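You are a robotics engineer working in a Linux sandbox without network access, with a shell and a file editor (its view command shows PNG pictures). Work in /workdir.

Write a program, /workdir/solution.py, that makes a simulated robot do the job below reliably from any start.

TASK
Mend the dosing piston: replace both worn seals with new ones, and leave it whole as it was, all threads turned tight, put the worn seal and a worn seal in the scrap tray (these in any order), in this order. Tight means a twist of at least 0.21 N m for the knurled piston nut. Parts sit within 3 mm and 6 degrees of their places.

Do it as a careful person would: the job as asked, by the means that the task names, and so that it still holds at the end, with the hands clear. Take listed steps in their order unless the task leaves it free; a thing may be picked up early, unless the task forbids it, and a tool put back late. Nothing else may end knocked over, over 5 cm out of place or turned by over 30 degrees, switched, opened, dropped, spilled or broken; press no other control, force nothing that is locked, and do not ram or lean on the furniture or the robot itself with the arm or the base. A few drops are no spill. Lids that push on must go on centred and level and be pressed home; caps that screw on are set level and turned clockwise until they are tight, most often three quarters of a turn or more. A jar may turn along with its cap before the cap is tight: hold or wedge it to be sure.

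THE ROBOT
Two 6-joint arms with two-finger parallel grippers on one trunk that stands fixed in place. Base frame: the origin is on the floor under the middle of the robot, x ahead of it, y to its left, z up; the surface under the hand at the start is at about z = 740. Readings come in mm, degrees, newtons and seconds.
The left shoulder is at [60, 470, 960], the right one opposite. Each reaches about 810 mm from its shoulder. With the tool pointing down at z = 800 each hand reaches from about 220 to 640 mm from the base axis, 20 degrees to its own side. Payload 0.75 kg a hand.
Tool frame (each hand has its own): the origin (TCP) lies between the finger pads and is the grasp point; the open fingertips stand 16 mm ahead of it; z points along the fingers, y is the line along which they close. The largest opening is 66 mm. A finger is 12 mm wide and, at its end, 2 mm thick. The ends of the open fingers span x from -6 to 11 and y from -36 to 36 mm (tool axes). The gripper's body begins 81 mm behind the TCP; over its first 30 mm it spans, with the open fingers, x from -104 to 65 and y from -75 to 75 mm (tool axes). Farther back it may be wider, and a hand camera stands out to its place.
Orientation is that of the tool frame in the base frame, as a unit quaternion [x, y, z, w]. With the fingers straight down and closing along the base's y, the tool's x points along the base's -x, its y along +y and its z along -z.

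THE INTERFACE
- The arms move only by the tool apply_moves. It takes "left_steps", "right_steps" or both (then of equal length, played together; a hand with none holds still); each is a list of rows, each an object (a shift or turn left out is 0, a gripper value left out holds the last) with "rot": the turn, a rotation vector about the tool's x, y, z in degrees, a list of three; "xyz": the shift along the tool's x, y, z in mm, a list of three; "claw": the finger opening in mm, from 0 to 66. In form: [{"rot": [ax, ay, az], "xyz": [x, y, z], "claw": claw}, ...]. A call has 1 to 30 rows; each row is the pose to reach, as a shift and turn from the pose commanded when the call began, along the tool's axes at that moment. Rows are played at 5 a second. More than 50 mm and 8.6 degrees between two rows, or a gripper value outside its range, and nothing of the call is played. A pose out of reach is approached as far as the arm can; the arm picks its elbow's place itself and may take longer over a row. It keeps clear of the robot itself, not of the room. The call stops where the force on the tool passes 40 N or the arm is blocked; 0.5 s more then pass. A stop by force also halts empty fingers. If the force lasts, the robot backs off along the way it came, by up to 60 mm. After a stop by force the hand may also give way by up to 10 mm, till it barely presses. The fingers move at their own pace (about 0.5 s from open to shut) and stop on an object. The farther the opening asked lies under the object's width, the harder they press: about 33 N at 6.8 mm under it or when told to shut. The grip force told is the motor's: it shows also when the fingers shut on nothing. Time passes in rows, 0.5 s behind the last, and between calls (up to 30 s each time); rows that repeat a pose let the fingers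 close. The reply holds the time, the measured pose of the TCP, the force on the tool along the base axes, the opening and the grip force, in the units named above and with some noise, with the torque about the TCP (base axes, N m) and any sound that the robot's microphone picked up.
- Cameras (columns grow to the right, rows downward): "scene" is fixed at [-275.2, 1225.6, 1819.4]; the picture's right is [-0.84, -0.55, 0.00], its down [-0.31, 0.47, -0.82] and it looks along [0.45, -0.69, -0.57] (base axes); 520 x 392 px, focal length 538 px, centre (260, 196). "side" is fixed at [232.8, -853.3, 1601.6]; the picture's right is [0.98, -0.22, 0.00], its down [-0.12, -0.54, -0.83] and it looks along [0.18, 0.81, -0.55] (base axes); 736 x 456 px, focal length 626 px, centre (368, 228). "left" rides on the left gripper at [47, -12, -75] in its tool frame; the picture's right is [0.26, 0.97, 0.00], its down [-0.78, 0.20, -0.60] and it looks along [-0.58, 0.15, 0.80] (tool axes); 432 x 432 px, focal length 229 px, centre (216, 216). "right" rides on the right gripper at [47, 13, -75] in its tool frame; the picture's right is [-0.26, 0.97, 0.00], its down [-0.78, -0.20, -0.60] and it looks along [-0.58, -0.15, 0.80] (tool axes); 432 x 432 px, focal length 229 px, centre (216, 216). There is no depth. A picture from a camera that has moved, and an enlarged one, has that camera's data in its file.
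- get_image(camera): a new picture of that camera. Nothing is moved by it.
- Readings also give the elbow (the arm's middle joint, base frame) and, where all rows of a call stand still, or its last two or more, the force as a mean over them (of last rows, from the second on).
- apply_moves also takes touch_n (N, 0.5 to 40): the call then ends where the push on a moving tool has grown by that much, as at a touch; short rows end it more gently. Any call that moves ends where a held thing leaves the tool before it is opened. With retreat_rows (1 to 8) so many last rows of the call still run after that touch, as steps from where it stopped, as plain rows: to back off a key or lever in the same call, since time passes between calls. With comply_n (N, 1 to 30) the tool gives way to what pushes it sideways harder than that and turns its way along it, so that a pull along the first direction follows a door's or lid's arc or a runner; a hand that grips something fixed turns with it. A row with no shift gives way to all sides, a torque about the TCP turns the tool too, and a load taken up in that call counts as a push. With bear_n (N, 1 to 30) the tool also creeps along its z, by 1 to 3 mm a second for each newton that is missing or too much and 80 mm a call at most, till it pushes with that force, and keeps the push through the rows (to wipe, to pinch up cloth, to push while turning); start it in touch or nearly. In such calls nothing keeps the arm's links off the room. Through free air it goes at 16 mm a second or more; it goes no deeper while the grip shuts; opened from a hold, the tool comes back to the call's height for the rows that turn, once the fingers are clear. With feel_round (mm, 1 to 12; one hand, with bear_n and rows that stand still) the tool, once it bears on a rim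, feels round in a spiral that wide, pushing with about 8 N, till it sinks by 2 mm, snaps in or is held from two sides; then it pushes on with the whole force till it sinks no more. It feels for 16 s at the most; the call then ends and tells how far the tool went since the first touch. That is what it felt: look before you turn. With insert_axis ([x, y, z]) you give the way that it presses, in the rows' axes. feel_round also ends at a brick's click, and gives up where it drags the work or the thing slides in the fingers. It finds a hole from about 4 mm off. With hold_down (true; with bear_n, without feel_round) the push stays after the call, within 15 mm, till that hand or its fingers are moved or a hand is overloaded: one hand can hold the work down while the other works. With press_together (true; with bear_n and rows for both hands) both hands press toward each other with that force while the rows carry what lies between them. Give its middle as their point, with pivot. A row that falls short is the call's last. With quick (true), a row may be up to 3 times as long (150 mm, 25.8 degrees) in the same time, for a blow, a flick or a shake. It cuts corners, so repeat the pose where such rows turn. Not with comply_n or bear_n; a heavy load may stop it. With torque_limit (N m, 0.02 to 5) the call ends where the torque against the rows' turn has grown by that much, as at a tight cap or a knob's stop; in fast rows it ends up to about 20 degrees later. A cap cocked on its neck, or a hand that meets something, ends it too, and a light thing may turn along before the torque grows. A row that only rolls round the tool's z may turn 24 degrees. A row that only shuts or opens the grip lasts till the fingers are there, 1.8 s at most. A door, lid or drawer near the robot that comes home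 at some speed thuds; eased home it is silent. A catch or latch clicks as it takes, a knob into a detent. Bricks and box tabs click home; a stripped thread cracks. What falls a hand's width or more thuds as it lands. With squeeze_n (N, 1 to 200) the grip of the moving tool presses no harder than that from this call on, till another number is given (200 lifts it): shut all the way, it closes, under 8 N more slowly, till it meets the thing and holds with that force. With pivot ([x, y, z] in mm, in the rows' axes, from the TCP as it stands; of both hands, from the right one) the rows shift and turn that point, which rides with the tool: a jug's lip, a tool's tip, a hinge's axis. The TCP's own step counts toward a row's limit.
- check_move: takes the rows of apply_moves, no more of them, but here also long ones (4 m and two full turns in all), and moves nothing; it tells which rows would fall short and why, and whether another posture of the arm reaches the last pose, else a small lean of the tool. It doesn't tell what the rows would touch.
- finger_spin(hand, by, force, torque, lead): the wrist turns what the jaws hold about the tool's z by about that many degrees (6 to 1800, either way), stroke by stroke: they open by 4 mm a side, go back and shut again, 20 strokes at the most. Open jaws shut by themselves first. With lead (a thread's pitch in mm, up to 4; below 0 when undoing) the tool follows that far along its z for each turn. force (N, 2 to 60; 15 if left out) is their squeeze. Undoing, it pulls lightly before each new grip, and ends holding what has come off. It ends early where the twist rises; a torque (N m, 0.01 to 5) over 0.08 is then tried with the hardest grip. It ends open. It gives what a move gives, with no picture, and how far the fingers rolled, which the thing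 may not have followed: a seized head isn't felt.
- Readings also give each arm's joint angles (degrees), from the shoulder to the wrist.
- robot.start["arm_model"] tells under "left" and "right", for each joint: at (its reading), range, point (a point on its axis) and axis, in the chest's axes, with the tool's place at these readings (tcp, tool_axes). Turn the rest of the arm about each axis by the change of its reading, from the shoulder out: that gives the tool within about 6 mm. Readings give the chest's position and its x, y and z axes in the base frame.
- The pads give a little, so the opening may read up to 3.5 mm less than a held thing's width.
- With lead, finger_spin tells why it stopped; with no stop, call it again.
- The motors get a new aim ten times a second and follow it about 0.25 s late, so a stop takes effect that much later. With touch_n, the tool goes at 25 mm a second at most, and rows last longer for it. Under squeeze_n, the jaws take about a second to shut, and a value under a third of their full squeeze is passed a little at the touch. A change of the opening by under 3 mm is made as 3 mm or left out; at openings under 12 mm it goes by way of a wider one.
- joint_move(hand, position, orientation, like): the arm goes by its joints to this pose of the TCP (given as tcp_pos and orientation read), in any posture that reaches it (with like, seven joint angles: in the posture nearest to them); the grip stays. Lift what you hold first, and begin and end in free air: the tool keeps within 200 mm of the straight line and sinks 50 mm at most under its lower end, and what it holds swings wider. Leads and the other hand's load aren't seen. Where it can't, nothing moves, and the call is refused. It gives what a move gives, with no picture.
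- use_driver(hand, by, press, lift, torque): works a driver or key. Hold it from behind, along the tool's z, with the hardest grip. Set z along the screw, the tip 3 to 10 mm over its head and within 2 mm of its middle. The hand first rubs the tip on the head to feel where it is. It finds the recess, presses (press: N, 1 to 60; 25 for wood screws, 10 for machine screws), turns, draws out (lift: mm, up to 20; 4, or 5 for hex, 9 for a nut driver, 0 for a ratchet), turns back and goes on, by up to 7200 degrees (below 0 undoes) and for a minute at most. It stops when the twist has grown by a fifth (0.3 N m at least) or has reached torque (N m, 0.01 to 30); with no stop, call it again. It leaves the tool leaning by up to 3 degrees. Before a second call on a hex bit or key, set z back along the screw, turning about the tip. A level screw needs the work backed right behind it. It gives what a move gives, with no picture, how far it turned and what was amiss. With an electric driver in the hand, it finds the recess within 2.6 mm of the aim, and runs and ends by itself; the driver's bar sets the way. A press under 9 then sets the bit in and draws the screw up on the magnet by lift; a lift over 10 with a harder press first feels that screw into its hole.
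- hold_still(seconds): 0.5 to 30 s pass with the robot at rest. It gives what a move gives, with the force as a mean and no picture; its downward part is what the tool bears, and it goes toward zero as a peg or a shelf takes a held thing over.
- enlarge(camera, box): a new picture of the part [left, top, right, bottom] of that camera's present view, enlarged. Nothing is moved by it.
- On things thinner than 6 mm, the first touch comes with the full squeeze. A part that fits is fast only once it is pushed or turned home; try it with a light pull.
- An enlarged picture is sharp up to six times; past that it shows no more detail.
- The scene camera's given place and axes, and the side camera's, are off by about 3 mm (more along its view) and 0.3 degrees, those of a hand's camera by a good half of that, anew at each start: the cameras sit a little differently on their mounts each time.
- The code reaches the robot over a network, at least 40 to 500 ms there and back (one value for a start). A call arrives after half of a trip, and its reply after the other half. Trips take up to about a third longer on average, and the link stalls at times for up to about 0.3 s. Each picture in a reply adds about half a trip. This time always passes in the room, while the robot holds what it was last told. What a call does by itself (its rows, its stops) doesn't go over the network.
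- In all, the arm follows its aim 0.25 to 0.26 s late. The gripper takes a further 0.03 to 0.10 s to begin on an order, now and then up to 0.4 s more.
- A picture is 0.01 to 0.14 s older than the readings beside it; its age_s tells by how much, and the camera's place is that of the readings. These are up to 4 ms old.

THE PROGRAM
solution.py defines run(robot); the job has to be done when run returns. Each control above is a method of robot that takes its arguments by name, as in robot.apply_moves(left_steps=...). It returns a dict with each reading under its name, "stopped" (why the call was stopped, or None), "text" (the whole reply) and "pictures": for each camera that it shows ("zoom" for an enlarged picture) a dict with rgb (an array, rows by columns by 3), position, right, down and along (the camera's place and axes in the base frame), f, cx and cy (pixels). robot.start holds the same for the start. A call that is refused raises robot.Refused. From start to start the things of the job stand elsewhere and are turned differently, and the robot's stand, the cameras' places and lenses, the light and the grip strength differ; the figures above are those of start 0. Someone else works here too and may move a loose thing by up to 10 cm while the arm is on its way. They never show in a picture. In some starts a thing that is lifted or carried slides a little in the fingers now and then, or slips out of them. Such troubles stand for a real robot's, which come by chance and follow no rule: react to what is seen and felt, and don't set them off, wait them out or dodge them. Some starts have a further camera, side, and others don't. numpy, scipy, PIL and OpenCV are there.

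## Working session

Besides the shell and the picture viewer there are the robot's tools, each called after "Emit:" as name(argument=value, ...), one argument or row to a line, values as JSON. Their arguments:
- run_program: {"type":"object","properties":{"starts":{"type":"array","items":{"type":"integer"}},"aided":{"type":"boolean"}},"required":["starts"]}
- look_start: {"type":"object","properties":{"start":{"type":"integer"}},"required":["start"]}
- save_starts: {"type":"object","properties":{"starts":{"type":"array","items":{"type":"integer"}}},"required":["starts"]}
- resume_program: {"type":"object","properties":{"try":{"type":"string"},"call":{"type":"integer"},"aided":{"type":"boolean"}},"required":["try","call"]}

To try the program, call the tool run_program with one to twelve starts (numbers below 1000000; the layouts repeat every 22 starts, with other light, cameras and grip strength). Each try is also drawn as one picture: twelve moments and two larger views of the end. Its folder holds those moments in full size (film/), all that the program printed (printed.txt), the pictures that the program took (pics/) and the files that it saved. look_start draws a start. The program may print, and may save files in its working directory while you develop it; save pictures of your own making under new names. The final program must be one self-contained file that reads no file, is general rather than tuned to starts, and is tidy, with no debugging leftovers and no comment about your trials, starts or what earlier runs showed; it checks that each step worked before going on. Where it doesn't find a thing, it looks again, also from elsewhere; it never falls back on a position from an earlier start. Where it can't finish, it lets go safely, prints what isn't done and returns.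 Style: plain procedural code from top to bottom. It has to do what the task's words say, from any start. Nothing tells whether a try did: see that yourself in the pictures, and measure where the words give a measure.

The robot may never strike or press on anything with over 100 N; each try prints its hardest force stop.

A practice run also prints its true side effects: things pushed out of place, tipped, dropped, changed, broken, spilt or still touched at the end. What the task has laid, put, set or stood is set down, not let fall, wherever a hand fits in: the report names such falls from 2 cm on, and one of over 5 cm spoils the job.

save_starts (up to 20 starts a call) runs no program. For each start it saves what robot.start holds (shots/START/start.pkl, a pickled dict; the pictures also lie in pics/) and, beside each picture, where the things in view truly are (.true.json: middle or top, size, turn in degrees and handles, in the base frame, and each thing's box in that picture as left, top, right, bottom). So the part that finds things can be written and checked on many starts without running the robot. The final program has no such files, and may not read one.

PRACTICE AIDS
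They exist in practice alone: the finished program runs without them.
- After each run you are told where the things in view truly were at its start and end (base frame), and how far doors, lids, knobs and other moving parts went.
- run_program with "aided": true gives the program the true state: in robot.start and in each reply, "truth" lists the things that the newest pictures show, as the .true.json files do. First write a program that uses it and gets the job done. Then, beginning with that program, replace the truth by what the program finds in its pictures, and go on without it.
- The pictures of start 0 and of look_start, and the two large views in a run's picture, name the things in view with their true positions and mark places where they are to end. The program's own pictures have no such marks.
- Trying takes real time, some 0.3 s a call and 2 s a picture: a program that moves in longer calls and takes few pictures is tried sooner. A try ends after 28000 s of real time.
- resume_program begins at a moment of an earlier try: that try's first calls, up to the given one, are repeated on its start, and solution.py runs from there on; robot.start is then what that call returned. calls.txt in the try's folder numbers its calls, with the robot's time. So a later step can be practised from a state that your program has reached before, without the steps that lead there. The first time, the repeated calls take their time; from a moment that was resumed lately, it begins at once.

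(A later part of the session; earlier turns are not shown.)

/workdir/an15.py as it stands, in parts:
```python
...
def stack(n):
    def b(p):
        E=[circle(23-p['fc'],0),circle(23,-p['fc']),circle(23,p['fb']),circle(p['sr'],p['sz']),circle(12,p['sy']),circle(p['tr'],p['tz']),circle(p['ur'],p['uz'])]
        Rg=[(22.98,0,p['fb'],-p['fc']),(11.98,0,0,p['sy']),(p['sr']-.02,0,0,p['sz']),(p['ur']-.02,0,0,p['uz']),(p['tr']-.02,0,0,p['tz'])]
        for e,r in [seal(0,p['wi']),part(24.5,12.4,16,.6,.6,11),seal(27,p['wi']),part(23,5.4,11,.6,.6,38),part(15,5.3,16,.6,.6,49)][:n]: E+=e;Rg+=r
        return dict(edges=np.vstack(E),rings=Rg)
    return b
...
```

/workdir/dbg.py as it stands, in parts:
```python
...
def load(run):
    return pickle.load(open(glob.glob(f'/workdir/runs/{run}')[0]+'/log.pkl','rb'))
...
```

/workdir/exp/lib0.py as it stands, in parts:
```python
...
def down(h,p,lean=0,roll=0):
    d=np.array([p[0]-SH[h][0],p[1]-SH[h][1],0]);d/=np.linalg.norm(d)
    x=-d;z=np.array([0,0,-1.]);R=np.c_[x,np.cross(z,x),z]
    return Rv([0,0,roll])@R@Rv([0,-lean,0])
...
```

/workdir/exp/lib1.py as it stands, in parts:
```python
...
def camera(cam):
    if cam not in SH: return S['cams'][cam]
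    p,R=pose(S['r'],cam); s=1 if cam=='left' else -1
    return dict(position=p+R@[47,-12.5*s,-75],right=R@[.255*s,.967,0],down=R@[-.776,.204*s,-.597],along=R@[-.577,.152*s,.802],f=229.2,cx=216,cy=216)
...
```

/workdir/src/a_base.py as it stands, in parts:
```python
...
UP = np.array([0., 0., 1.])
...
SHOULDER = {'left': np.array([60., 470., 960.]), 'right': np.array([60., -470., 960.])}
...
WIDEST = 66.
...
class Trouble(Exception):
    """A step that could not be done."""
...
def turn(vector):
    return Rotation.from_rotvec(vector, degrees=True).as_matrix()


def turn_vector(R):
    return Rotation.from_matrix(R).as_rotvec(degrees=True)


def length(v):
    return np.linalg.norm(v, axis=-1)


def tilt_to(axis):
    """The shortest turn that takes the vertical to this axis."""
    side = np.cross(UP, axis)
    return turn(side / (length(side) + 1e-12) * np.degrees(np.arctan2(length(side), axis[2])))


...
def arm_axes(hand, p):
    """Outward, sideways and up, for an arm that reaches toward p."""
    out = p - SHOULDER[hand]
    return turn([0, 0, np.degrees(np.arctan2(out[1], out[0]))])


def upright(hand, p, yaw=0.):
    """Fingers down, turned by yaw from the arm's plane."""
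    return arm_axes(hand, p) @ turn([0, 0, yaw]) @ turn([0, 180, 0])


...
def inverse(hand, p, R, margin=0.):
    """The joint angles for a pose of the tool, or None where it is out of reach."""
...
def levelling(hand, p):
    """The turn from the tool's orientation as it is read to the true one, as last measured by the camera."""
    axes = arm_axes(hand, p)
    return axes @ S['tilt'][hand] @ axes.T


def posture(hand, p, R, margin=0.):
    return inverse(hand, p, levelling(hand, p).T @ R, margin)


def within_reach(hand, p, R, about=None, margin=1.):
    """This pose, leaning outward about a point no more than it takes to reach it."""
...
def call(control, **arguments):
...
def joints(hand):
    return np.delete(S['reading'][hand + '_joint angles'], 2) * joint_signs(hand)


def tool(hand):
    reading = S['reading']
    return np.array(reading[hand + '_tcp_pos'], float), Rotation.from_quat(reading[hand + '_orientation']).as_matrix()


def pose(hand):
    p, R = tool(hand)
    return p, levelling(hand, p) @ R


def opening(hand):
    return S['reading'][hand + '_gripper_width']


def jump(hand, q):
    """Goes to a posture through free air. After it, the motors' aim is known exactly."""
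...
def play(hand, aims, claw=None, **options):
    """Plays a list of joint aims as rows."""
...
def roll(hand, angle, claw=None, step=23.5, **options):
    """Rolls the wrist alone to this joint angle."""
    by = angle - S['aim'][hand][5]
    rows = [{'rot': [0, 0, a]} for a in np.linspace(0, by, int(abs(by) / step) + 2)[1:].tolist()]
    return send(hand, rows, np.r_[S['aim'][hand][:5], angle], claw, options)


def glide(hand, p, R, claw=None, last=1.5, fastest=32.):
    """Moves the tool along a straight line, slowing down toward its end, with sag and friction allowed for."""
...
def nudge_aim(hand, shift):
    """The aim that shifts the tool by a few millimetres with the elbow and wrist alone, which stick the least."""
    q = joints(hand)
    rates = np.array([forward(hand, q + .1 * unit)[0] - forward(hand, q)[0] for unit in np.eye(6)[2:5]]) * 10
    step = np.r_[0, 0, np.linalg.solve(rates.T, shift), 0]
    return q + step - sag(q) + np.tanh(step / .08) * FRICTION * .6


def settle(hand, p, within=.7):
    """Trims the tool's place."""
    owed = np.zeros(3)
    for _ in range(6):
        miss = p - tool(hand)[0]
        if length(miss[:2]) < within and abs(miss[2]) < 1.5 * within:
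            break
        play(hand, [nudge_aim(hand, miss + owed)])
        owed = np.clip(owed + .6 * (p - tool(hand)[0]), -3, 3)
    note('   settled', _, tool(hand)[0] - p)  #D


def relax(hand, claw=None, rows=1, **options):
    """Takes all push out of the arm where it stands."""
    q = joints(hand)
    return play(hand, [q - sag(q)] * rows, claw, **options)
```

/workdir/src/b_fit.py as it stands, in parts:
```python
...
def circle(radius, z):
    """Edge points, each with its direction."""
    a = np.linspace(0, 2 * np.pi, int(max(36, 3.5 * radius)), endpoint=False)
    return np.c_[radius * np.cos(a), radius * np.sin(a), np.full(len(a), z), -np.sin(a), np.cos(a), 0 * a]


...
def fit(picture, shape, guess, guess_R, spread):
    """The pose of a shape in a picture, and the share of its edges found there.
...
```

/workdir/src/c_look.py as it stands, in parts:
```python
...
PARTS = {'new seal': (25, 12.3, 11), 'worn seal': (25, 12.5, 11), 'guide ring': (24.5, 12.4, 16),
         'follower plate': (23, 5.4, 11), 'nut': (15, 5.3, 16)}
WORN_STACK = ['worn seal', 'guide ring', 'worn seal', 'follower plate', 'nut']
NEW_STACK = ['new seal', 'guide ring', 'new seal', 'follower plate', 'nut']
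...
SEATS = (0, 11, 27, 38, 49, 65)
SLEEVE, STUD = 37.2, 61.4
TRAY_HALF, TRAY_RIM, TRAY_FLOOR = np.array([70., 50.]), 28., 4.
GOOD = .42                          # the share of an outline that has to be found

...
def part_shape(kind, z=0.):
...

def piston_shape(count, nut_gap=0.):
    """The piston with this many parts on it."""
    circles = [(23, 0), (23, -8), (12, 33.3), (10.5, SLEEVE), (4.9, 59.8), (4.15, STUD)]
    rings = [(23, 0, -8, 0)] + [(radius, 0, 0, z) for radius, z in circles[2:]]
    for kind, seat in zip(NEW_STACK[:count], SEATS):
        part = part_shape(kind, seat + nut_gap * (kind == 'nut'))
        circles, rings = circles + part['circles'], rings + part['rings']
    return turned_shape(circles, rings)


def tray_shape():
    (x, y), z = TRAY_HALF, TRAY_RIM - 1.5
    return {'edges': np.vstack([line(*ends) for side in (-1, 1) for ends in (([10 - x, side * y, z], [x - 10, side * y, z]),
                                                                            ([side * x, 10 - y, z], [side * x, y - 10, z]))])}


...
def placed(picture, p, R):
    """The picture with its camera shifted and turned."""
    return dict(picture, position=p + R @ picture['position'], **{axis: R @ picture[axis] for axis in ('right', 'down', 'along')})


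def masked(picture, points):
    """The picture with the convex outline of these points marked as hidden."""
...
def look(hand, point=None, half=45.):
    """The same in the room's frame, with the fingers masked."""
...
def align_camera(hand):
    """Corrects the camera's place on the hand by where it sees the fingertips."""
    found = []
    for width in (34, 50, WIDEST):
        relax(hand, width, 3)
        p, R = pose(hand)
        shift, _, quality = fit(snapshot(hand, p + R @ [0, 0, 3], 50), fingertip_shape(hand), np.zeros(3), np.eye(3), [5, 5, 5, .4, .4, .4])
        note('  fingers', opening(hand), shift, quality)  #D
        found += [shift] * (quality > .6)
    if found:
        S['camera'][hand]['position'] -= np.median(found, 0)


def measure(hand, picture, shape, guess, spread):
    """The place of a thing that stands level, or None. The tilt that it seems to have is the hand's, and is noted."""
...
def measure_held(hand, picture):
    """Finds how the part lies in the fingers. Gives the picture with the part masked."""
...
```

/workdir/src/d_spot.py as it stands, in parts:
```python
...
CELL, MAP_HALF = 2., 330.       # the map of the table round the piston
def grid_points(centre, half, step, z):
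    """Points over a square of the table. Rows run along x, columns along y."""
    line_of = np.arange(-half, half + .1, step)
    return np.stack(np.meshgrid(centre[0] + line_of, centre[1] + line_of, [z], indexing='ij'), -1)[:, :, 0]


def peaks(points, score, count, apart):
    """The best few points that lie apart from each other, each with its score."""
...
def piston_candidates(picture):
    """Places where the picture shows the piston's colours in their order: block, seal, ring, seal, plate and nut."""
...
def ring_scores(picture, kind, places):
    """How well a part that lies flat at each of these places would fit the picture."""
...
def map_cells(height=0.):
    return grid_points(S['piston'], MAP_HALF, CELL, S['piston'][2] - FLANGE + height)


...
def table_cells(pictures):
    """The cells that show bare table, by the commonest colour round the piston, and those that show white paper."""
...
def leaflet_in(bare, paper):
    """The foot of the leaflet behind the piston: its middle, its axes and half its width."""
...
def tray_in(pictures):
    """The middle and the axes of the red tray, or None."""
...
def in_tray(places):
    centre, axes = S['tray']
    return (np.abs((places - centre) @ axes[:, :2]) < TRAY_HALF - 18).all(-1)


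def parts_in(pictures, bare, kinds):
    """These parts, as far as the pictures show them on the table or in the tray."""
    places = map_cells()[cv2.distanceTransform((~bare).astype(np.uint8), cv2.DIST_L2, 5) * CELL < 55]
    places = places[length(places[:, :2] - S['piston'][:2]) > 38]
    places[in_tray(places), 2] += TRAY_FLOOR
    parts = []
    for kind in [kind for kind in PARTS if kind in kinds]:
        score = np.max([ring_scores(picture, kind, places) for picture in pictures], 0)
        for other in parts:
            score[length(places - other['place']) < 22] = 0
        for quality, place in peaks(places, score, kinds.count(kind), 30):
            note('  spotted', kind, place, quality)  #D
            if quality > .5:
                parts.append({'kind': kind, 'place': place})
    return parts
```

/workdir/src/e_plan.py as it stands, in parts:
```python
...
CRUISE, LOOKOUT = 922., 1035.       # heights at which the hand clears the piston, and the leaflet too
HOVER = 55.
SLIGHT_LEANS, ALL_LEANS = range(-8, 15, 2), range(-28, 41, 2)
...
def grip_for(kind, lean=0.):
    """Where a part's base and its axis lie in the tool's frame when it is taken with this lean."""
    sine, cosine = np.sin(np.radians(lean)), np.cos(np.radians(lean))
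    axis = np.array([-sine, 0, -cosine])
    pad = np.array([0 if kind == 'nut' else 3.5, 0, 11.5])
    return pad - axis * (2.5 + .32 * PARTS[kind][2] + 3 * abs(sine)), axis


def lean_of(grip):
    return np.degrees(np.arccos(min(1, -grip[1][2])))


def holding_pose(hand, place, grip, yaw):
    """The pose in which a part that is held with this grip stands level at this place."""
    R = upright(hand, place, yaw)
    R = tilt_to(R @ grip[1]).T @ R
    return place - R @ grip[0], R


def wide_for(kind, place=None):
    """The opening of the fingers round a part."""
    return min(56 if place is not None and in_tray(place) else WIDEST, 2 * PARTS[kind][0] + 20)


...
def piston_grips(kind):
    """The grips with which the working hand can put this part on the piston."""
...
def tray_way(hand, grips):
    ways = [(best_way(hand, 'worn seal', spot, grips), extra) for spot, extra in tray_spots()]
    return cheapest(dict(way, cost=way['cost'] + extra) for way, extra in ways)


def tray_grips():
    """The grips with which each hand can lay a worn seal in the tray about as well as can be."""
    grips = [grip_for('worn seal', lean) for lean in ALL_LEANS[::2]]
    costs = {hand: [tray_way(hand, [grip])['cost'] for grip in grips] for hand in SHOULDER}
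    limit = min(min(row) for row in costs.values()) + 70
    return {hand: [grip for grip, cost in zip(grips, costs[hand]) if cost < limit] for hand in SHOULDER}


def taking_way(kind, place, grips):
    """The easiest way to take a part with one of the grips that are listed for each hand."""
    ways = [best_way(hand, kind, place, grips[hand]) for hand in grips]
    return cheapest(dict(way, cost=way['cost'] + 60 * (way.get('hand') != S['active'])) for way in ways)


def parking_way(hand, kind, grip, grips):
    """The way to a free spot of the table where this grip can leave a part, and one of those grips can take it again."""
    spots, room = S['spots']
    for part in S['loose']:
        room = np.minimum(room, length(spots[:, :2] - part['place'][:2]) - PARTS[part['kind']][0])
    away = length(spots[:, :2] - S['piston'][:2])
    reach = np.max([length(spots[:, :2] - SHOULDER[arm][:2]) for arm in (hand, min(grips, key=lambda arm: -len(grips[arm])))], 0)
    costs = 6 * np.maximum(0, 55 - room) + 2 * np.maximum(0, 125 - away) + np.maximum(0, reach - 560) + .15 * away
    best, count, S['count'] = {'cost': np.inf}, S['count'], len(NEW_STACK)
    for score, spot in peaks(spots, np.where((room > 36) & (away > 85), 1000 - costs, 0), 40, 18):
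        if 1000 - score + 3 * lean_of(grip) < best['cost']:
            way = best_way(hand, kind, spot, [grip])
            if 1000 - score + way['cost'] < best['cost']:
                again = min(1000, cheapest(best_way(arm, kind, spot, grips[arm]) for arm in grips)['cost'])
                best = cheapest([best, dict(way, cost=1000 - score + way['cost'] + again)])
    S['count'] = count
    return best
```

```bash
cd /workdir; cp src/f_task.py exp/f_task_old.py
cat > src/f_move.py <<'EOF'


# ---------------------------------------------------------------- getting about and taking stock

def rise(hand, height=CRUISE):
    """Goes straight up."""
    p, R = pose(hand)
    for z in (min(p[2] + 30, height), height):
        if pose(hand)[0][2] < z - 10:
            glide(hand, *within_reach(hand, np.r_[p[:2], z], R), last=12)
    if S['adrift'][hand]:
        jump(hand, joints(hand))


def travel(hand, p, R, claw=None):
    """Goes to a pose by way of the cruising height."""
    rise(hand)
    for goal, last in [(np.r_[p[:2], CRUISE], 12)] * int(p[2] < CRUISE - 30) + [(p, 3)]:
        if not glide(hand, *within_reach(hand, goal, R), claw, last):
            raise Trouble('the arm was stopped on its way')


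def creep(hand, shift, steps):
    """Pushes the tool lightly along, step by step. Tells how far it went."""
    start = pose(hand)[0]
    for _ in range(steps):
        play(hand, [nudge_aim(hand, shift)])
    return (pose(hand)[0] - start) @ shift / length(shift)


def withdraw(hand):
    """Takes an arm out of the way."""
    rest = SHOULDER[hand] + [200, 0, 140]
    rise(hand, LOOKOUT)
    travel(hand, rest, upright(hand, rest), WIDEST)


def lookout(hand, target, back=0., sideways=0.):
    """A place high over the target, or as near to that as the arm reaches with its fingers down."""
    out = min(length((target - SHOULDER[hand])[:2]), 510) - back
    return np.r_[(SHOULDER[hand] + arm_axes(hand, target) @ [out, sideways, 0])[:2], LOOKOUT]


def sight_piston(hand, guess):
    """Finds the piston from two lookouts, whose difference tells the error of the hand's heading. Gives its place or None."""
    stands, sights = [], []
    for back, spread in ((90, 34), (0, 16)):
        p = lookout(hand, guess, back)
        travel(hand, p, upright(hand, p), WIDEST)
        if hand not in S['aligned']:
            align_camera(hand)
        guess = measure(hand, look(hand, guess + UP * 20, 40 + spread), piston_shape(S['count']), guess, spread)
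        if guess is None:
            return None
        stands.append(pose(hand)[0])
        sights.append(guess - stands[-1])
    heading = np.degrees(np.angle(complex(*(stands[1] - stands[0])[:2]) / complex(*(sights[0] - sights[1])[:2])))
    correction = turn([0, 0, np.clip(heading, -8, 8)])
    S['tilt'][hand] = correction @ S['tilt'][hand]
    note('  heading', hand, heading, stands[1] + correction @ sights[1])  #D
    return stands[1] + correction @ sights[1]


def activate(hand):
    """Only one arm is over the table at a time."""
    for other in SHOULDER:
        if other != hand and S['active'] in (other, None):
            withdraw(other)
    S['active'] = hand


def take_turn(hand):
    """Lets this hand work. At its first turn it finds its bearings by the piston."""
    activate(hand)
    if hand not in S['aligned']:
        place = sight_piston(hand, S['piston'])
        if place is not None:
            S['shift'][hand] += S['piston'] - place
            note('  shift', hand, S['shift'][hand])  #D


def find_piston():
    """Picks out the piston in the fixed cameras' pictures, or failing that from elsewhere, and makes sure with a hand's camera."""
    fixed = [camera for camera in ('scene', 'side') if camera in S['robot'].start['pictures']]
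    pictures = [S['robot'].start['pictures'][camera] for camera in fixed]
    for searcher, y in (('left', 250), ('right', -250), ('left', 0), (None, None)):
        candidates = [candidate for picture in pictures for candidate in piston_candidates(picture)]
        for score, guess in peaks(np.array([c[1] for c in candidates]), np.array([c[0] for c in candidates]), 2, 30):
            hand = min(SHOULDER, key=lambda arm: length(guess - SHOULDER[arm]))
            note('candidate', score, guess, hand)  #D
            activate(hand)
            S['worker'], S['piston'] = hand, sight_piston(hand, guess)
            if S['piston'] is not None:
                return
        if searcher:
            activate(searcher)
            travel(searcher, np.array([330, y, 1080]), turn([0, 180, 0]), WIDEST)
            pictures = [look(searcher)] + [call('get_image', camera=camera)['pictures'][camera] for camera in fixed]
    raise Trouble('the piston is not found')


def see_piston(hand, recount=False):
    """Measures the piston's place from close above, and counts the parts on it if they are in doubt. Gives the picture."""
    for yaw in (0, 70, -70):
        top = S['piston'] + UP * STUD
        travel(hand, top + UP * 36, upright(hand, top, yaw), WIDEST)
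        picture = look(hand, top - UP * 14, 45)
        if recount:
            S['count'], S['gap'] = stack_in(hand, picture)
        place = measure(hand, picture, piston_shape(S['count'], S['gap']), S['piston'], 6)
        if place is not None:
            S['piston'] = place
            return picture
    raise Trouble('the piston is not seen as it should be')


def loose_kinds():
    """The parts that have to lie somewhere on the table."""
    kinds = WORN_STACK + ['new seal'] * 2
    for kind in stack()[:S['count']] + ([S['held']['kind']] if S['held'] else []):
        kinds.remove(kind)
    return kinds


def survey(hand):
    """Maps the table round the piston: the leaflet, the tray, the loose parts and the free spots."""
    kinds, pictures = loose_kinds(), []
    for back, sideways in ((0, 0), (70, 120), (70, -120)):
        p = lookout(hand, S['piston'], back, sideways)
        for yaw in (-120, 0, 120):
            travel(hand, p, upright(hand, p, yaw))
            pictures.append(without_held(hand, look(hand)))
        bare, paper = table_cells(pictures)
        S['leaflet'], S['tray'] = leaflet_in(bare, paper), tray_in(pictures) or S['tray']
        if S['tray']:
            S['loose'] = parts_in(pictures, bare, kinds)
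            if sum(part['quality'] > .66 for part in S['loose']) == len(kinds):
                break
    if not S['tray']:
        raise Trouble('the scrap tray is not found')
    S['spots'] = free_spots(bare)
    note_survey(pictures, bare, paper)  #D


def back_off(hand):
    """Frees the hand: lets go of what does not come along at a light pull, and goes up."""
    if pose(hand)[0][2] < CRUISE - 10 and not (S['held'] and creep(hand, UP * 5, 2) > 4):
        release(hand, WIDEST)
    rise(hand)


def take_stock():
    """Finds out how things stand, at the start and after any trouble. It ends with empty hands."""
    if S['piston'] is None:
        find_piston()
    back_off(S['active'])
    if S['held']:
        survey(S['active'])
        park(S['active'])
    take_turn(S['worker'])
    see_piston(S['worker'], recount=True)
    survey(S['worker'])
EOF
cat > src/g_task.py <<'EOF'


# ---------------------------------------------------------------- taking and leaving parts

def grasp(hand, kind, grip):
    """Shuts the fingers on a part, gently if it is soft, and checks by their opening that they hold it."""
    soft = kind == 'new seal'
    relax(hand, 0, 9 if soft else 4, squeeze_n=5 if soft else 200)
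    note('  shut', kind, opening(hand), S['reading'][hand + '_finger_force'])  #D
    if not -7 < opening(hand) - 2 * PARTS[kind][0] < 1.5:
        raise Trouble('the fingers did not shut on the ' + kind)
    S['held'] = {'kind': kind, 'grip': grip, 'width': opening(hand)}


def release(hand, width):
    S['held'] = None
    relax(hand)
    relax(hand, width, 2)


def pick_up(part, grips):
    """Takes a part from the table with one of these grips. It is measured twice on the way down."""
    kind = part['kind']
    for _ in range(3):
        planned, way = part['place'], taking_way(kind, part['place'], grips)
        note_way('pick', kind, way)  #D
        if way['cost'] == np.inf:
            raise Trouble('there is no way to take the ' + kind)
        hand = way['hand']
        take_turn(hand)
        travel(hand, *holding_pose(hand, planned + UP * HOVER, way['grip'], way['yaw']), wide_for(kind, planned))
        see_part(hand, part, 22)
        if length((part['place'] - planned)[:2]) < max(5, way['room'] - 8):
            break
    glide(hand, *holding_pose(hand, part['place'] + UP * 16, way['grip'], way['yaw']), last=3)
    see_part(hand, part, 5)
    p, R = holding_pose(hand, part['place'], way['grip'], way['yaw'])
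    glide(hand, p, R)
    if length(pose(hand)[0] - p) > 5:
        raise Trouble('the fingers do not get round the ' + kind)
    settle(hand, p, 1.)
    grasp(hand, kind, way['grip'])
    S['loose'] = [other for other in S['loose'] if other is not part]
    return hand


def fetch(kind, parts):
    """Takes the one of these parts that is hardest to get at. If no grip that suits its next use reaches it, it is moved first."""
    if not parts:
        raise Trouble('the %s is not found' % kind)
    grips, any_grips = next_grips(kind), {hand: [grip_for(kind, lean) for lean in ALL_LEANS] for hand in SHOULDER}
    cost, part = max(((taking_way(kind, part['place'], grips)['cost'], part) for part in parts), key=lambda pair: pair[0])
    if cost > 150 and taking_way(kind, part['place'], any_grips)['cost'] + 80 < cost:
        park(pick_up(part, any_grips))
        part = S['loose'][-1]
    return pick_up(part, grips)


def look_past(hand, place, yaw, half):
    """A picture of a place from the cruising height, seen past the held part."""
    R = upright(hand, place, yaw)
    travel(hand, *within_reach(hand, np.r_[place[:2], CRUISE] - R[:, 0] * 30, R, place))
    return look(hand, place, half)


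def set_down(hand, place, yaw):
    """Lowers the held part till it stands at this place, and lets go."""
    held = S['held']
    p, R = holding_pose(hand, place, held['grip'], yaw)
    travel(hand, p + UP * 30, R)
    for depth in (5, 10, 15):
        glide(hand, p - UP * depth, R, last=2, fastest=8)
        height = pose(hand)[0][2] - p[2]
        note('  down', pose(hand)[0] - p)  #D
        if height > 2.5 - depth:
            break
    if not -12.5 < height < 8:
        S['shunned'].append(place)
        raise Trouble('the %s does not come to stand' % held['kind'])
    p, R = pose(hand)
    S['loose'].append({'kind': held['kind'], 'place': p + R @ held['grip'][0]})
    release(hand, wide_for(held['kind'], place))


def park(hand):
    """Sets the held part down on a free spot of the table."""
    held = S['held']
    rise(hand)
    way = parking_way(hand, held['kind'], held['grip'], next_grips(held['kind']))
    note_way('park', held['kind'], way)  #D
    if way['cost'] == np.inf:
        raise Trouble('there is no free spot on the table')
    picture = without_held(hand, look_past(hand, way['place'], way['yaw'], 90))
    near = grid_points(way['place'], 50, CELL, way['place'][2]).reshape(-1, 3)
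    near = near[length(near - way['place']) < 50]
    note('  spot', [ring_scores(picture, kind, near).max().round(2) for kind in {part['kind'] for part in S['loose']}])  #D
    if any(ring_scores(picture, kind, near).max() > .62 for kind in {part['kind'] for part in S['loose']}):
        raise Trouble('a part lies on the spot that was free')
    set_down(hand, way['place'], way['yaw'])


# ---------------------------------------------------------------- the nut

def nut_pose(hand, place, angle):
    """The pose for a grip on the nut with the wrist at this angle."""
    return within_reach(hand, *holding_pose(hand, place, grip_for('nut'), -angle), place + UP * 8)


def twist(hand):
    return np.array(S['reading'][hand + '_ft_torque']) @ tool(hand)[1][:, 2]


def grip_nut(hand, angle):
    """Rolls the open hand to this angle, measures the nut's height, centres on it and shuts."""
    roll(hand, angle, 42)
    seat = S['piston'] + UP * SEATS[4]
    guess = seat + UP * S['gap']
    place, _, quality = fit(look(hand, guess + UP * 12, 30), part_shape('nut'), guess, np.eye(3), [4, 4, 4, 2, 2, 0])
    note('  nut', place - seat, quality, pose(hand)[0] - seat, np.degrees(pose(hand)[1][:2, 2]))  #D
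    if quality < GOOD:
        raise Trouble('the nut is not seen')
    S['gap'] = place[2] - seat[2]
    p, R = nut_pose(hand, place, angle)
    if length(R[:, 2] - pose(hand)[1][:, 2]) > .03:
        glide(hand, p, R)
    settle(hand, p, 1.)
    grasp(hand, 'nut', grip_for('nut'))


def reach_nut(hand, angle):
    see_piston(hand)
    p, R = nut_pose(hand, S['piston'] + UP * (SEATS[4] + S['gap']), angle)
    glide(hand, *within_reach(hand, np.r_[p[:2], pose(hand)[0][2]], R), last=8)
    glide(hand, p, R, wide_for('nut'))


def undo_nut(hand):
    """Turns the nut off stroke by stroke, and ends holding it."""
    reach_nut(hand, STROKE)
    for _ in range(14):
        grip_nut(hand, STROKE)
        roll(hand, -STROKE)
        note('  undone', joints(hand)[5], twist(hand), opening(hand))  #D
        S['gap'] += PITCH * STROKE / 180
        if S['gap'] > 6.5 and creep(hand, UP * 5, 2) > 5:
            S['count'], S['gap'] = 4, 0.
            return
        release(hand, 42)
    raise Trouble('the nut does not come off')


def start_nut(hand):
    """Gives the nut its first turn on the thread, and tries it with a light pull."""
    roll(hand, STROKE)
    pulled = creep(hand, UP * 4, 2)
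    note('  started', twist(hand), pulled)  #D
    if pulled > 4:
        raise Trouble('the nut has not caught the thread')
    p, R = pose(hand)
    S['count'], S['gap'] = 5, (p + R @ S['held']['grip'][0] - S['piston'])[2] - SEATS[4]
    release(hand, 42)


def tighten(hand):
    """Turns the nut home, at last by small steps, till the wrist's motor feels enough twist."""
    reach_nut(hand, -STROKE)
    roll(hand, -STROKE - 10)
    roll(hand, -STROKE)
    drag, most = twist(hand), 0.
    note('  drag', drag)  #D
    for _ in range(14):
        grip_nut(hand, -STROKE)
        angle, felt = -STROKE, 0.
        while angle < STROKE and felt < TIGHT and (felt > most - .08 or most < .15 or angle < 50 - STROKE):
            angle = min(STROKE, angle + (2 * STROKE if S['gap'] > 2.5 else 46 if felt < .12 else 15))
            roll(hand, angle)
            felt = twist(hand) - drag
            most = max(most, felt)
            note('  turn', angle, joints(hand)[5], felt, opening(hand))  #D
        release(hand, 42)
        if most >= TIGHT or (most >= TIGHT_ENOUGH and angle < STROKE):
            if S['gap'] > 2.5:
                raise Trouble('the nut is stuck before it is home')
            S['gap'], S['tight'] = 0., True
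            print('The nut is tight with %.2f N m.' % most)
            return
        S['gap'] -= PITCH * (angle + STROKE) / 360
    raise Trouble('the nut does not get tight')


# ---------------------------------------------------------------- the stack

def take_off(hand):
    """Lifts the top part off the piston."""
    see_piston(hand)
    kind, seat = WORN_STACK[S['count'] - 1], SEATS[S['count'] - 1]
    grip = min(piston_grips(kind)[hand], key=lean_of)
    p, R = holding_pose(hand, S['piston'] + UP * seat, grip, 0)
    glide(hand, p, R, wide_for(kind))
    settle(hand, p)
    grasp(hand, kind, grip)
    p = pose(hand)[0] + UP * (STUD + 5 - seat)
    glide(hand, *within_reach(hand, p, R, margin=0), last=5, fastest=6)
    if pose(hand)[0][2] < p[2] - 5:
        raise Trouble('the %s does not come off' % kind)
    S['count'] -= 1


def thread_on(hand, yaw):
    """Measures the held part and the spindle in one picture, and lowers the part till the spindle is in its bore."""
    held, point = S['held'], S['piston'] + UP * 35
    R = holding_pose(hand, point, held['grip'], yaw)[1]
    travel(hand, *within_reach(hand, point - R @ [28, 0, 64], R, point))
    picture = measure_held(hand, look(hand, point + (pose(hand)[0] - point) * .5, 55))
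    place = measure(hand, picture, piston_shape(S['count']), S['piston'], 8)
    if place is None:
        raise Trouble('the piston is not seen as it should be')
    S['piston'] = place
    if held['kind'] == 'nut' and (lean_of(held['grip']) > 5 or length(held['grip'][0][:2]) > 3):
        raise Trouble('the nut lies askew in the fingers')
    entry = S['piston'] + UP * (SLEEVE if PARTS[held['kind']][1] > 10 else STUD)
    p, R = within_reach(hand, *holding_pose(hand, entry, held['grip'], yaw), entry)
    glide(hand, *within_reach(hand, p + UP * (S['piston'][2] + STUD + 12 - entry[2]), R), last=5)
    glide(hand, p + UP * 2.5, R, fastest=8)
    for offset in ([0, 0], [1.5, 0], [-.8, 1.3], [-.8, -1.3]):
        settle(hand, p + np.r_[offset, 2.5], .5)
        creep(hand, UP * -4, 3)
        note('  entered', pose(hand)[0] - p)  #D
        if pose(hand)[0][2] < p[2] - (2 if held['kind'] == 'nut' else 3.5):
            return R
    raise Trouble('the %s does not go onto the spindle' % held['kind'])


def push_home(hand, R):
    """Slides the held part down the spindle till it is stopped, checks that this is at its seat, and lets go."""
    held, seat = S['held'], S['piston'] + UP * SEATS[S['count']]
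    for depth in (0, 6):
        glide(hand, np.r_[pose(hand)[0][:2], (seat - R @ held['grip'][0])[2] - depth], R, last=2, fastest=5)
    measure_held(hand, look(hand, seat + UP * 8, 42))
    p, R = pose(hand)
    miss = p + R @ held['grip'][0] - seat
    note('  seated', miss, S['reading'][hand + '_contact_force'])  #D
    if miss[2] > 3 or length(miss[:2]) > 5:
        raise Trouble('the %s does not go home' % held['kind'])
    release(hand, wide_for(held['kind']))
    S['count'] += 1


def strip_piston():
    hand = S['worker']
    while not S['stripped']:
        checkpoint('strip %d' % S['count'])  #D
        if S['count'] == 0:
            see_piston(hand, recount=True)
            S['stripped'] = S['count'] == 0
        else:
            (undo_nut if S['count'] == 5 else take_off)(hand)
            park(hand)


def build_piston():
    while S['count'] < 5:
        checkpoint('build %d' % S['count'])  #D
        kind, count = NEW_STACK[S['count']], S['count']
        hand = fetch(kind, [part for part in S['loose'] if part['kind'] == kind])
        if kind == 'nut':
            thread_on(hand, STROKE - 10)
            start_nut(hand)
        else:
            push_home(hand, thread_on(hand, 0))
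        see_piston(hand, recount=True)
        if S['count'] != count + 1:
            raise Trouble('the %s is not seen on the piston' % kind)
    if not S['tight']:
        checkpoint('tighten')  #D
        tighten(S['worker'])


# ---------------------------------------------------------------- the tray, and the whole job

def unscrapped():
    return [part for part in S['loose'] if part['kind'] == 'worn seal' and not in_tray(part['place'])]


def scrap_seals():
    while unscrapped():
        checkpoint('scrap')  #D
        hand = fetch('worn seal', unscrapped())
        rise(hand)
        centre, axes = S['tray']
        way = tray_way(hand, [S['held']['grip']])
        picture = without_held(hand, look_past(hand, centre, way.get('yaw', 0), 110))
        place, turned, quality = fit(picture, tray_shape(), centre, axes, [14, 14, 3, .5, .5, 6])
        note('  tray rim', place - centre, turn_vector(turned @ axes.T), quality)  #D
        if quality < GOOD:
            raise Trouble('the tray is not where it was')
        S['tray'] = np.r_[place[:2], centre[2]], tilt_to(turned[:, 2]).T @ turned
        way = tray_way(hand, [S['held']['grip']])
        note_way('tray', 'worn seal', way)  #D
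        if way['cost'] == np.inf:
            raise Trouble('there is no way into the tray')
        set_down(hand, way['place'], way['yaw'])


def undone():
    """What is still to be done, as far as is known."""
    scrapped = [part for part in S['loose'] if part['kind'] == 'worn seal' and in_tray(part['place'])]
    steps = (('taking the worn seals off', S['stripped']), ('building the piston up with new seals', S['stripped'] and S['count'] == 5),
             ('tightening the nut', S['tight']), ('laying both worn seals in the scrap tray', len(scrapped) == 2))
    return [step for step, done in steps if not done]


def let_go():
    """Sets down whatever is still held, and takes the arm away."""
    for step in (back_off, park, withdraw):
        try:
            if S['active'] and (S['held'] or step is not park):
                step(S['active'])
        except Trouble as trouble:
            print('Trouble in letting go: %s.' % trouble)


def run(robot):
    S.update(robot=robot, reading=robot.start, active=None, aligned=set(), held=None, camera={}, aim={},
             adrift={hand: True for hand in SHOULDER}, doubt={hand: 8. for hand in SHOULDER},
             tilt={hand: np.eye(3) for hand in SHOULDER}, shift={hand: np.zeros(3) for hand in SHOULDER},
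             piston=None, count=5, gap=0., stripped=False, tight=False, tray=None, loose=[], shunned=[])
    for hand in SHOULDER:
        p, R = tool(hand)
        S['camera'][hand] = placed(robot.start['pictures'][hand], -p @ R, R.T)
    skip = resumed(robot)  #D
    for _ in range(ROUNDS):
        try:
            if skip: skip = False  #D
            else:  #D
                pass  #D
                take_stock()  #D
            stop_early()  #D
#F          take_stock()
            if not undone():
                break
            strip_piston()
            build_piston()
            scrap_seals()
        except Trouble as trouble:
            print('Trouble: %s. Taking stock again.' % trouble)
            note('TROUBLE', trouble)  #D
        except Early: break  #D
        except Exception: dump(); raise  #D
    let_go()
    print('Not done: %s.' % ', '.join(undone()) if undone() else 'The piston is mended and the worn seals are in the scrap tray.')
    dump()  #D
EOF
python3 - <<'EOF'
import re
def sub(f,a,b,n=1):
    s=open(f).read(); assert a in s,(f,a); open(f,'w').write(s.replace(a,b,n))
A='/workdir/src/a_base.py'; C='/workdir/src/c_look.py'; D='/workdir/src/d_spot.py'; E='/workdir/src/e_plan.py'
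sub(A,"return inverse(hand, p, levelling(hand, p).T @ R, margin)","return inverse(hand, p - S['shift'][hand], levelling(hand, p).T @ R, margin)")
sub(A,"""    p, R = tool(hand)
    return p, levelling(hand, p) @ R""","""    \"\"\"The tool's pose as it is read, corrected by what the camera has measured.\"\"\"
    p, R = tool(hand)
    return p + S['shift'][hand], levelling(hand, p) @ R""")
sub(A,"miss = p - tool(hand)[0]","miss = p - pose(hand)[0]")
sub(A,".6 * (p - tool(hand)[0])",".6 * (p - pose(hand)[0])")
sub(A,"note('   settled', _, tool(hand)[0] - p)","note('   settled', _, pose(hand)[0] - p)")
sub(C,"GOOD = .42  ","PITCH, STROKE = 1.5, 150            # the nut's thread, and how far the wrist rolls to either side\nTIGHT, TIGHT_ENOUGH = .3, .25       # N m: the twist that is aimed at, and the least if the fingers slip before it\nROUNDS = 12                         # how often the job is taken up again after a trouble\nGOOD = .42  ")
sub(C,"""def piston_shape(count""","""def stack():
    return NEW_STACK if S['stripped'] else WORN_STACK


def piston_shape(count""")
sub(C,"""    if found:
        S['camera'][hand]['position'] -= np.median(found, 0)
""","""    if found:
        S['camera'][hand]['position'] -= np.median(found, 0)
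    S['aligned'].add(hand)
""")
open(C,'a').write('''

def without_held(hand, picture):
    """The picture with the held part masked, and a margin round it."""
    if not S['held']:
        return picture
    (p, R), (middle, axis), (outer, _, height) = pose(hand), S['held']['grip'], PARTS[S['held']['kind']]
    outline = np.vstack([circle(outer + 2, z)[:, :3] for z in (-2, height + 2)])
    return masked(picture, outline @ tilt_to(R @ axis).T + p + R @ middle)


def see_part(hand, part, spread):
    place = measure(hand, look(hand, part['place'] + UP * 8, 35 + spread), part_shape(part['kind']), part['place'], spread)
    if place is None:
        raise Trouble('the %s is not where it was' % part['kind'])
    part['place'] = place


def stack_in(hand, picture):
    """How many parts the picture shows on the piston, and how far the nut stands above its seat."""
    states = [(count, 0.) for count in range(6)] + [(5, gap) for gap in (2., 4., 6., 8., 10.)]
    spread = [5, 5, 4] + [S['doubt'][hand]] * 2 + [0]
    qualities = [fit(picture, piston_shape(*state), S['piston'], np.eye(3), spread)[2] for state in states]
    note('  stack', np.array(qualities))  #D
    return states[np.argmax(qualities)] if max(qualities) > GOOD else (S['count'], S['gap'])
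''')
sub(D,"parts.append({'kind': kind, 'place': place})","parts.append({'kind': kind, 'place': place, 'quality': quality})")
open(D,'a').write('''

def free_spots(bare):
    """Spots of the table, and how far each is from anything but the loose parts."""
    cells = map_cells()
    for part in S['loose']:
        if not in_tray(part['place']):
            bare = bare | (length(cells[..., :2] - part['place'][:2]) < PARTS[part['kind']][0] + 12)
    room = cv2.distanceTransform(np.pad(bare, 1).astype(np.uint8), cv2.DIST_L2, 5)[1:-1, 1:-1] * CELL
    return cells[::3, ::3].reshape(-1, 3), room[::3, ::3].ravel()
''')
sub(E,"""    away = length(""","""    for place in S['shunned']:
        room = np.minimum(room, length(spots[:, :2] - place[:2]))
    away = length(""")
sub(E,"""def taking_way(""","""def next_grips(kind):
    return tray_grips() if kind == 'worn seal' else piston_grips(kind)


def taking_way(""")
EOF
cat > src/z_debug.py <<'EOF'
import pickle as _pickle, os as _os, time as _time
np.set_printoptions(precision=2, suppress=True, linewidth=220)
LOG, MOVES, FITS, SURVEYS, BASE, T0 = [], [], [], [], [0], _time.time()
OUT = open('log.txt', 'w')
class Early(Exception): pass
def stop_early():
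    if _os.path.exists('/workdir/early'): raise Early()
def note(*a):
    print('%4d %6.1f' % (len(LOG) + BASE[0], S['reading']['clock']), *[round(float(x), 2) if isinstance(x, float) else x for x in a], file=OUT, flush=True)
def record(control, arguments, reply):
    pics = {c: dict(p, rgb=cv2.imencode('.png', p['rgb'])[1]) for c, p in reply.get('pictures', {}).items()}
    LOG.append((control, arguments, {a: b for a, b in reply.items() if a != 'pictures'}, pics, {a: b for a, b in S['reading'].items() if a not in ('pictures', 'truth')}))
    if 'heard' in reply.get('text', ''):
        note('HEARD', [t for t in reply['text'].split('\n') if 'heard' in t])
def note_move(hand, p, q, heading, last):
    MOVES.append((len(LOG), hand, p, q, heading, last, tool(hand)[0], joints(hand), S['aim'][hand], opening(hand)))
def note_way(what, kind, w):
    note(what.upper(), kind, 'none' if w['cost'] == np.inf else '%s %s cost %d lean %d yaw %d room %d' % (w['hand'], w['place'].round(), w['cost'], -np.degrees(np.arcsin(w['grip'][1][0])), w['yaw'], w['room']))
def note_survey(pictures, bare, paper):
    SURVEYS.append(dict(n=len(LOG), pictures=[dict(p, rgb=None, mask=cv2.imencode('.png', p['mask'])[1]) for p in pictures], bare=bare, paper=paper,
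                        S=_pickle.loads(_pickle.dumps({k: v for k, v in S.items() if k not in ('robot', 'reading', 'camera')})), kinds=loose_kinds()))
def dump():
    note('END real %.0f s, cpu %.0f s' % (_time.time() - T0, _time.process_time()))
    _pickle.dump(dict(log=LOG, moves=MOVES, fits=FITS, surveys=SURVEYS), open('log.pkl', 'wb'))
def note_fit(picture, shape, guess, guess_R, spread, best):
    FITS.append(dict(n=picture.get('n'), cam={k: v for k, v in picture.items() if k not in ('rgb', 'mask')}, mask=cv2.imencode('.png', picture['mask'])[1] if 'mask' in picture else None, shape={k: (v.astype(np.float32) if k == 'edges' else v) for k, v in shape.items()}, guess=(guess, guess_R, spread), best=best))
def checkpoint(name):
    note('CHECKPOINT', name)
    _pickle.dump({k: ({a: b for a, b in v.items() if a != 'pictures'} if k == 'reading' else v) for k, v in S.items() if k != 'robot'}, open('cp_%d.pkl' % (len(LOG) + BASE[0]), 'wb'))
def resumed(robot):
    if robot.start['clock'] < 5: return False
    f = open('/workdir/resume.txt').read().split()
    S.update(_pickle.load(open('/workdir/runs/%s/cp_%s.pkl' % tuple(f[:2]), 'rb')), robot=robot); BASE[0] = int(f[1])
    return True
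EOF
git rm -q src/f_task.py 2>/dev/null; rm -f src/f_task.py
cat > b1.sh <<'EOF'
./build.sh src/a_base.py src/b_fit.py src/c_look.py src/d_spot.py src/e_plan.py src/f_move.py src/g_task.py src/z_debug.py
EOF
bash b1.sh; touch early; python3 -m pyflakes solution.py 2>&1 | head; wc -l solution.py
```

```text
python3.13: No module named pyflakes
1435 solution.py
```

```bash
cd /workdir; python3 - <<'EOF'
s=open('src/g_task.py').read()
s=s.replace("""        p, R = tool(hand)
        S['camera'][hand] = placed(robot.start['pictures'][hand], -p @ R, R.T)
""","""        p, R = tool(hand)
        S['camera'][hand], S['aim'][hand] = placed(robot.start['pictures'][hand], -p @ R, R.T), joints(hand)
""")
open('src/g_task.py','w').write(s)
EOF
bash b1.sh
```

```text
(no output)
```

Emit:
run_program(
  starts=[110,117],
  aided=true,
)

```text
start 110: the program ran to its end; ended at 42 s after 22 calls; force stops 0; side effects: none; picture: runs/017_start110/film.png
truly, at the start (base frame, mm): new seal middle [639.0, 78.0, 745.0], turned -90.0 degrees; guide ring middle [542.0, 163.0, 834.0], turned -90.0 degrees; new seal middle [406.0, 2.0, 745.0], turned 19.0 degrees; follower plate middle [542.0, 163.0, 858.0], turned -90.0 degrees; knurled piston nut middle [542.0, 163.0, 872.0], turned -90.0 degrees; worn seal middle [542.0, 163.0, 820.0], turned -90.0 degrees; worn seal middle [542.0, 163.0, 847.0], turned -90.0 degrees; scrap top [410.0, 182.0, 744.0], turned -119.0 degrees; white spares box left front ear middle [430.0, -115.0, 741.0], turned to -0.0 degrees (shut 90.0, open 0.0); white spares box inner wall middle [373.0, -222.0, 741.0], turned to -0.0 degrees (shut 90.0, open 0.0); scrap tray middle [410.0, 182.0, 754.0], turned -119.0 degrees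; white spares box wall top middle [401.0, -222.0, 741.0], turned to -0.0 degrees (shut 90.0, open 0.0); white spares box front wall middle [430.0, -222.0, 741.0], turned to -0.0 degrees (shut 90.0, open 0.0); white spares box left side middle [522.0, -115.0, 741.0], turned to -0.0 degrees (shut 90.0, open 0.0); white spares box middle [522.0, -222.0, 741.0], turned -90.0 degrees; white spares box right front ear middle [430.0, -329.0, 741.0], turned to -0.0 degrees (shut 90.0, open 0.0)
truly, at the end (base frame, mm): new seal middle [639.0, 78.0, 745.0], turned -90.0 degrees; guide ring middle [542.0, 163.0, 834.0], turned -90.0 degrees; new seal middle [406.0, 2.0, 745.0], turned 19.0 degrees; follower plate middle [542.0, 163.0, 858.0], turned -90.0 degrees; knurled piston nut middle [542.0, 163.0, 872.0], turned -90.0 degrees; worn seal middle [542.0, 163.0, 820.0], turned -90.0 degrees; worn seal middle [542.0, 163.0, 847.0], turned -90.0 degrees; scrap top [410.0, 182.0, 744.0], turned -119.0 degrees; knurled coil nut middle [412.0, 443.0, 748.0], turned 90.0 degrees; knurled coil nut middle [412.0, 503.0, 748.0], turned 90.0 degrees; seal tin middle [422.0, -432.0, 750.0], turned -78.0 degrees; knurled coil nut middle [412.0, 563.0, 748.0], turned 90.0 degrees; coil plug middle [477.0, 443.0, 754.0], turned -90.0 degrees; coil plug middle [477.0, 503.0, 754.0], turned -90.0 degrees; coil plug middle [477.0, 563.0, 754.0], turned -90.0 degrees; white spares box right front ear middle [430.0, -329.0, 741.0], turned to -0.0 degrees (shut 90.0, open 0.0)
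truly, parts that move: white spares box left front ear turns from 90 (shut) to 0 (open) degrees: -0 at the start, -0 to -0 on the way, -0 at the end; white spares box inner wall turns from 90 (shut) to 0 (open) degrees: -0 at the start, -0 to -0 on the way, -0 at the end; white spares box wall top turns from 90 (shut) to 0 (open) degrees: -0 at the start, -0 to -0 on the way, -0 at the end; white spares box front wall turns from 90 (shut) to 0 (open) degrees: -0 at the start, -0 to -0 on the way, -0 at the end; white spares box left side turns from 90 (shut) to 0 (open) degrees: -0 at the start, -0 to -0 on the way, -0 at the end; white spares box right front ear turns from 90 (shut) to 0 (open) degrees: -0 at the start, -0 to -0 on the way, -0 at the end; white spares box left back ear turns from 90 (shut) to 0 (open) degrees: 0 at the start, 0 to 0 on the way, 0 at the end
Not done: taking the worn seals off, building the piston up with new seals, tightening the nut, laying both worn seals in the scrap tray.

start 117: the program ran to its end; ended at 47 s after 22 calls; force stops 0; side effects: none; picture: runs/017_start117/film.png
truly, at the start (base frame, mm): new seal middle [321.0, -21.0, 745.0], turned 166.0 degrees; guide ring middle [427.0, -127.0, 834.0], turned -135.0 degrees; new seal middle [356.0, -205.0, 745.0], turned 29.0 degrees; follower plate middle [427.0, -127.0, 858.0], turned -135.0 degrees; knurled piston nut middle [427.0, -127.0, 872.0], turned -135.0 degrees; worn seal middle [427.0, -127.0, 820.0], turned -135.0 degrees; worn seal middle [427.0, -127.0, 847.0], turned -135.0 degrees; scrap top [515.0, -2.0, 744.0], turned -140.0 degrees; piston leaflet middle [598.0, -320.0, 873.0], turned -129.0 degrees; white spares box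 left back ear middle [282.0, -374.0, 741.0], turned to 0.0 degrees (shut 90.0, open 0.0); white spares box left lid wing middle [338.0, -446.0, 741.0], turned to 0.0 degrees (shut 90.0, open 0.0); white spares box left side middle [217.0, -309.0, 741.0], turned to -0.0 degrees (shut 90.0, open 0.0); scrap tray middle [515.0, -2.0, 754.0], turned -140.0 degrees; white spares box left front ear middle [152.0, -244.0, 741.0], turned to -0.0 degrees (shut 90.0, open 0.0); white spares box back wall middle [207.0, -450.0, 741.0], turned to -0.0 degrees (shut 90.0, open 0.0); knurled coil nut middle [534.0, 163.0, 748.0], turned 45.0 degrees
truly, at the end (base frame, mm): new seal middle [321.0, -21.0, 745.0], turned 166.0 degrees; guide ring middle [427.0, -127.0, 834.0], turned -135.0 degrees; new seal middle [356.0, -205.0, 745.0], turned 29.0 degrees; follower plate middle [427.0, -127.0, 858.0], turned -135.0 degrees; knurled piston nut middle [427.0, -127.0, 872.0], turned -135.0 degrees; worn seal middle [427.0, -127.0, 820.0], turned -135.0 degrees; worn seal middle [427.0, -127.0, 847.0], turned -135.0 degrees; scrap top [515.0, -2.0, 744.0], turned -140.0 degrees; white spares box lid middle [268.0, -512.0, 741.0], turned to -0.0 degrees (shut 90.0, open 0.0); white spares box back wall middle [207.0, -450.0, 741.0], turned to -0.0 degrees (shut 90.0, open 0.0); white spares box left lid wing middle [338.0, -446.0, 741.0], turned to 0.0 degrees (shut 90.0, open 0.0); white spares box left back ear middle [282.0, -374.0, 741.0], turned to 0.0 degrees (shut 90.0, open 0.0); white spares box lid flap middle [326.0, -570.0, 741.0], turned to 0.0 degrees (shut 90.0, open 0.0); white spares box right lid wing middle [202.0, -582.0, 741.0], turned to 0.0 degrees (shut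 90.0, open 0.0); white spares box middle [141.0, -385.0, 741.0], turned -135.0 degrees; white spares box left side middle [217.0, -309.0, 741.0], turned to -0.0 degrees (shut 90.0, open 0.0)
truly, parts that move: white spares box left back ear turns from 90 (shut) to 0 (open) degrees: 0 at the start, 0 to 0 on the way, 0 at the end; white spares box left lid wing turns from 90 (shut) to 0 (open) degrees: 0 at the start, 0 to 0 on the way, 0 at the end; white spares box left side turns from 90 (shut) to 0 (open) degrees: -0 at the start, -0 to -0 on the way, -0 at the end; white spares box left front ear turns from 90 (shut) to 0 (open) degrees: -0 at the start, -0 to -0 on the way, -0 at the end; white spares box back wall turns from 90 (shut) to 0 (open) degrees: -0 at the start, -0 to -0 on the way, -0 at the end; white spares box lid turns from 90 (shut) to 0 (open) degrees: -0 at the start, -0 to -0 on the way, -0 at the end; white spares box lid flap turns from 90 (shut) to 0 (open) degrees: 0 at the start, 0 to 0 on the way, 0 at the end; white spares box right lid wing turns from 90 (shut) to 0 (open) degrees: 0 at the start, 0 to 0 on the way, 0 at the end
Not done: taking the worn seals off, building the piston up with new seals, tightening the nut, laying both worn seals in the scrap tray.
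```

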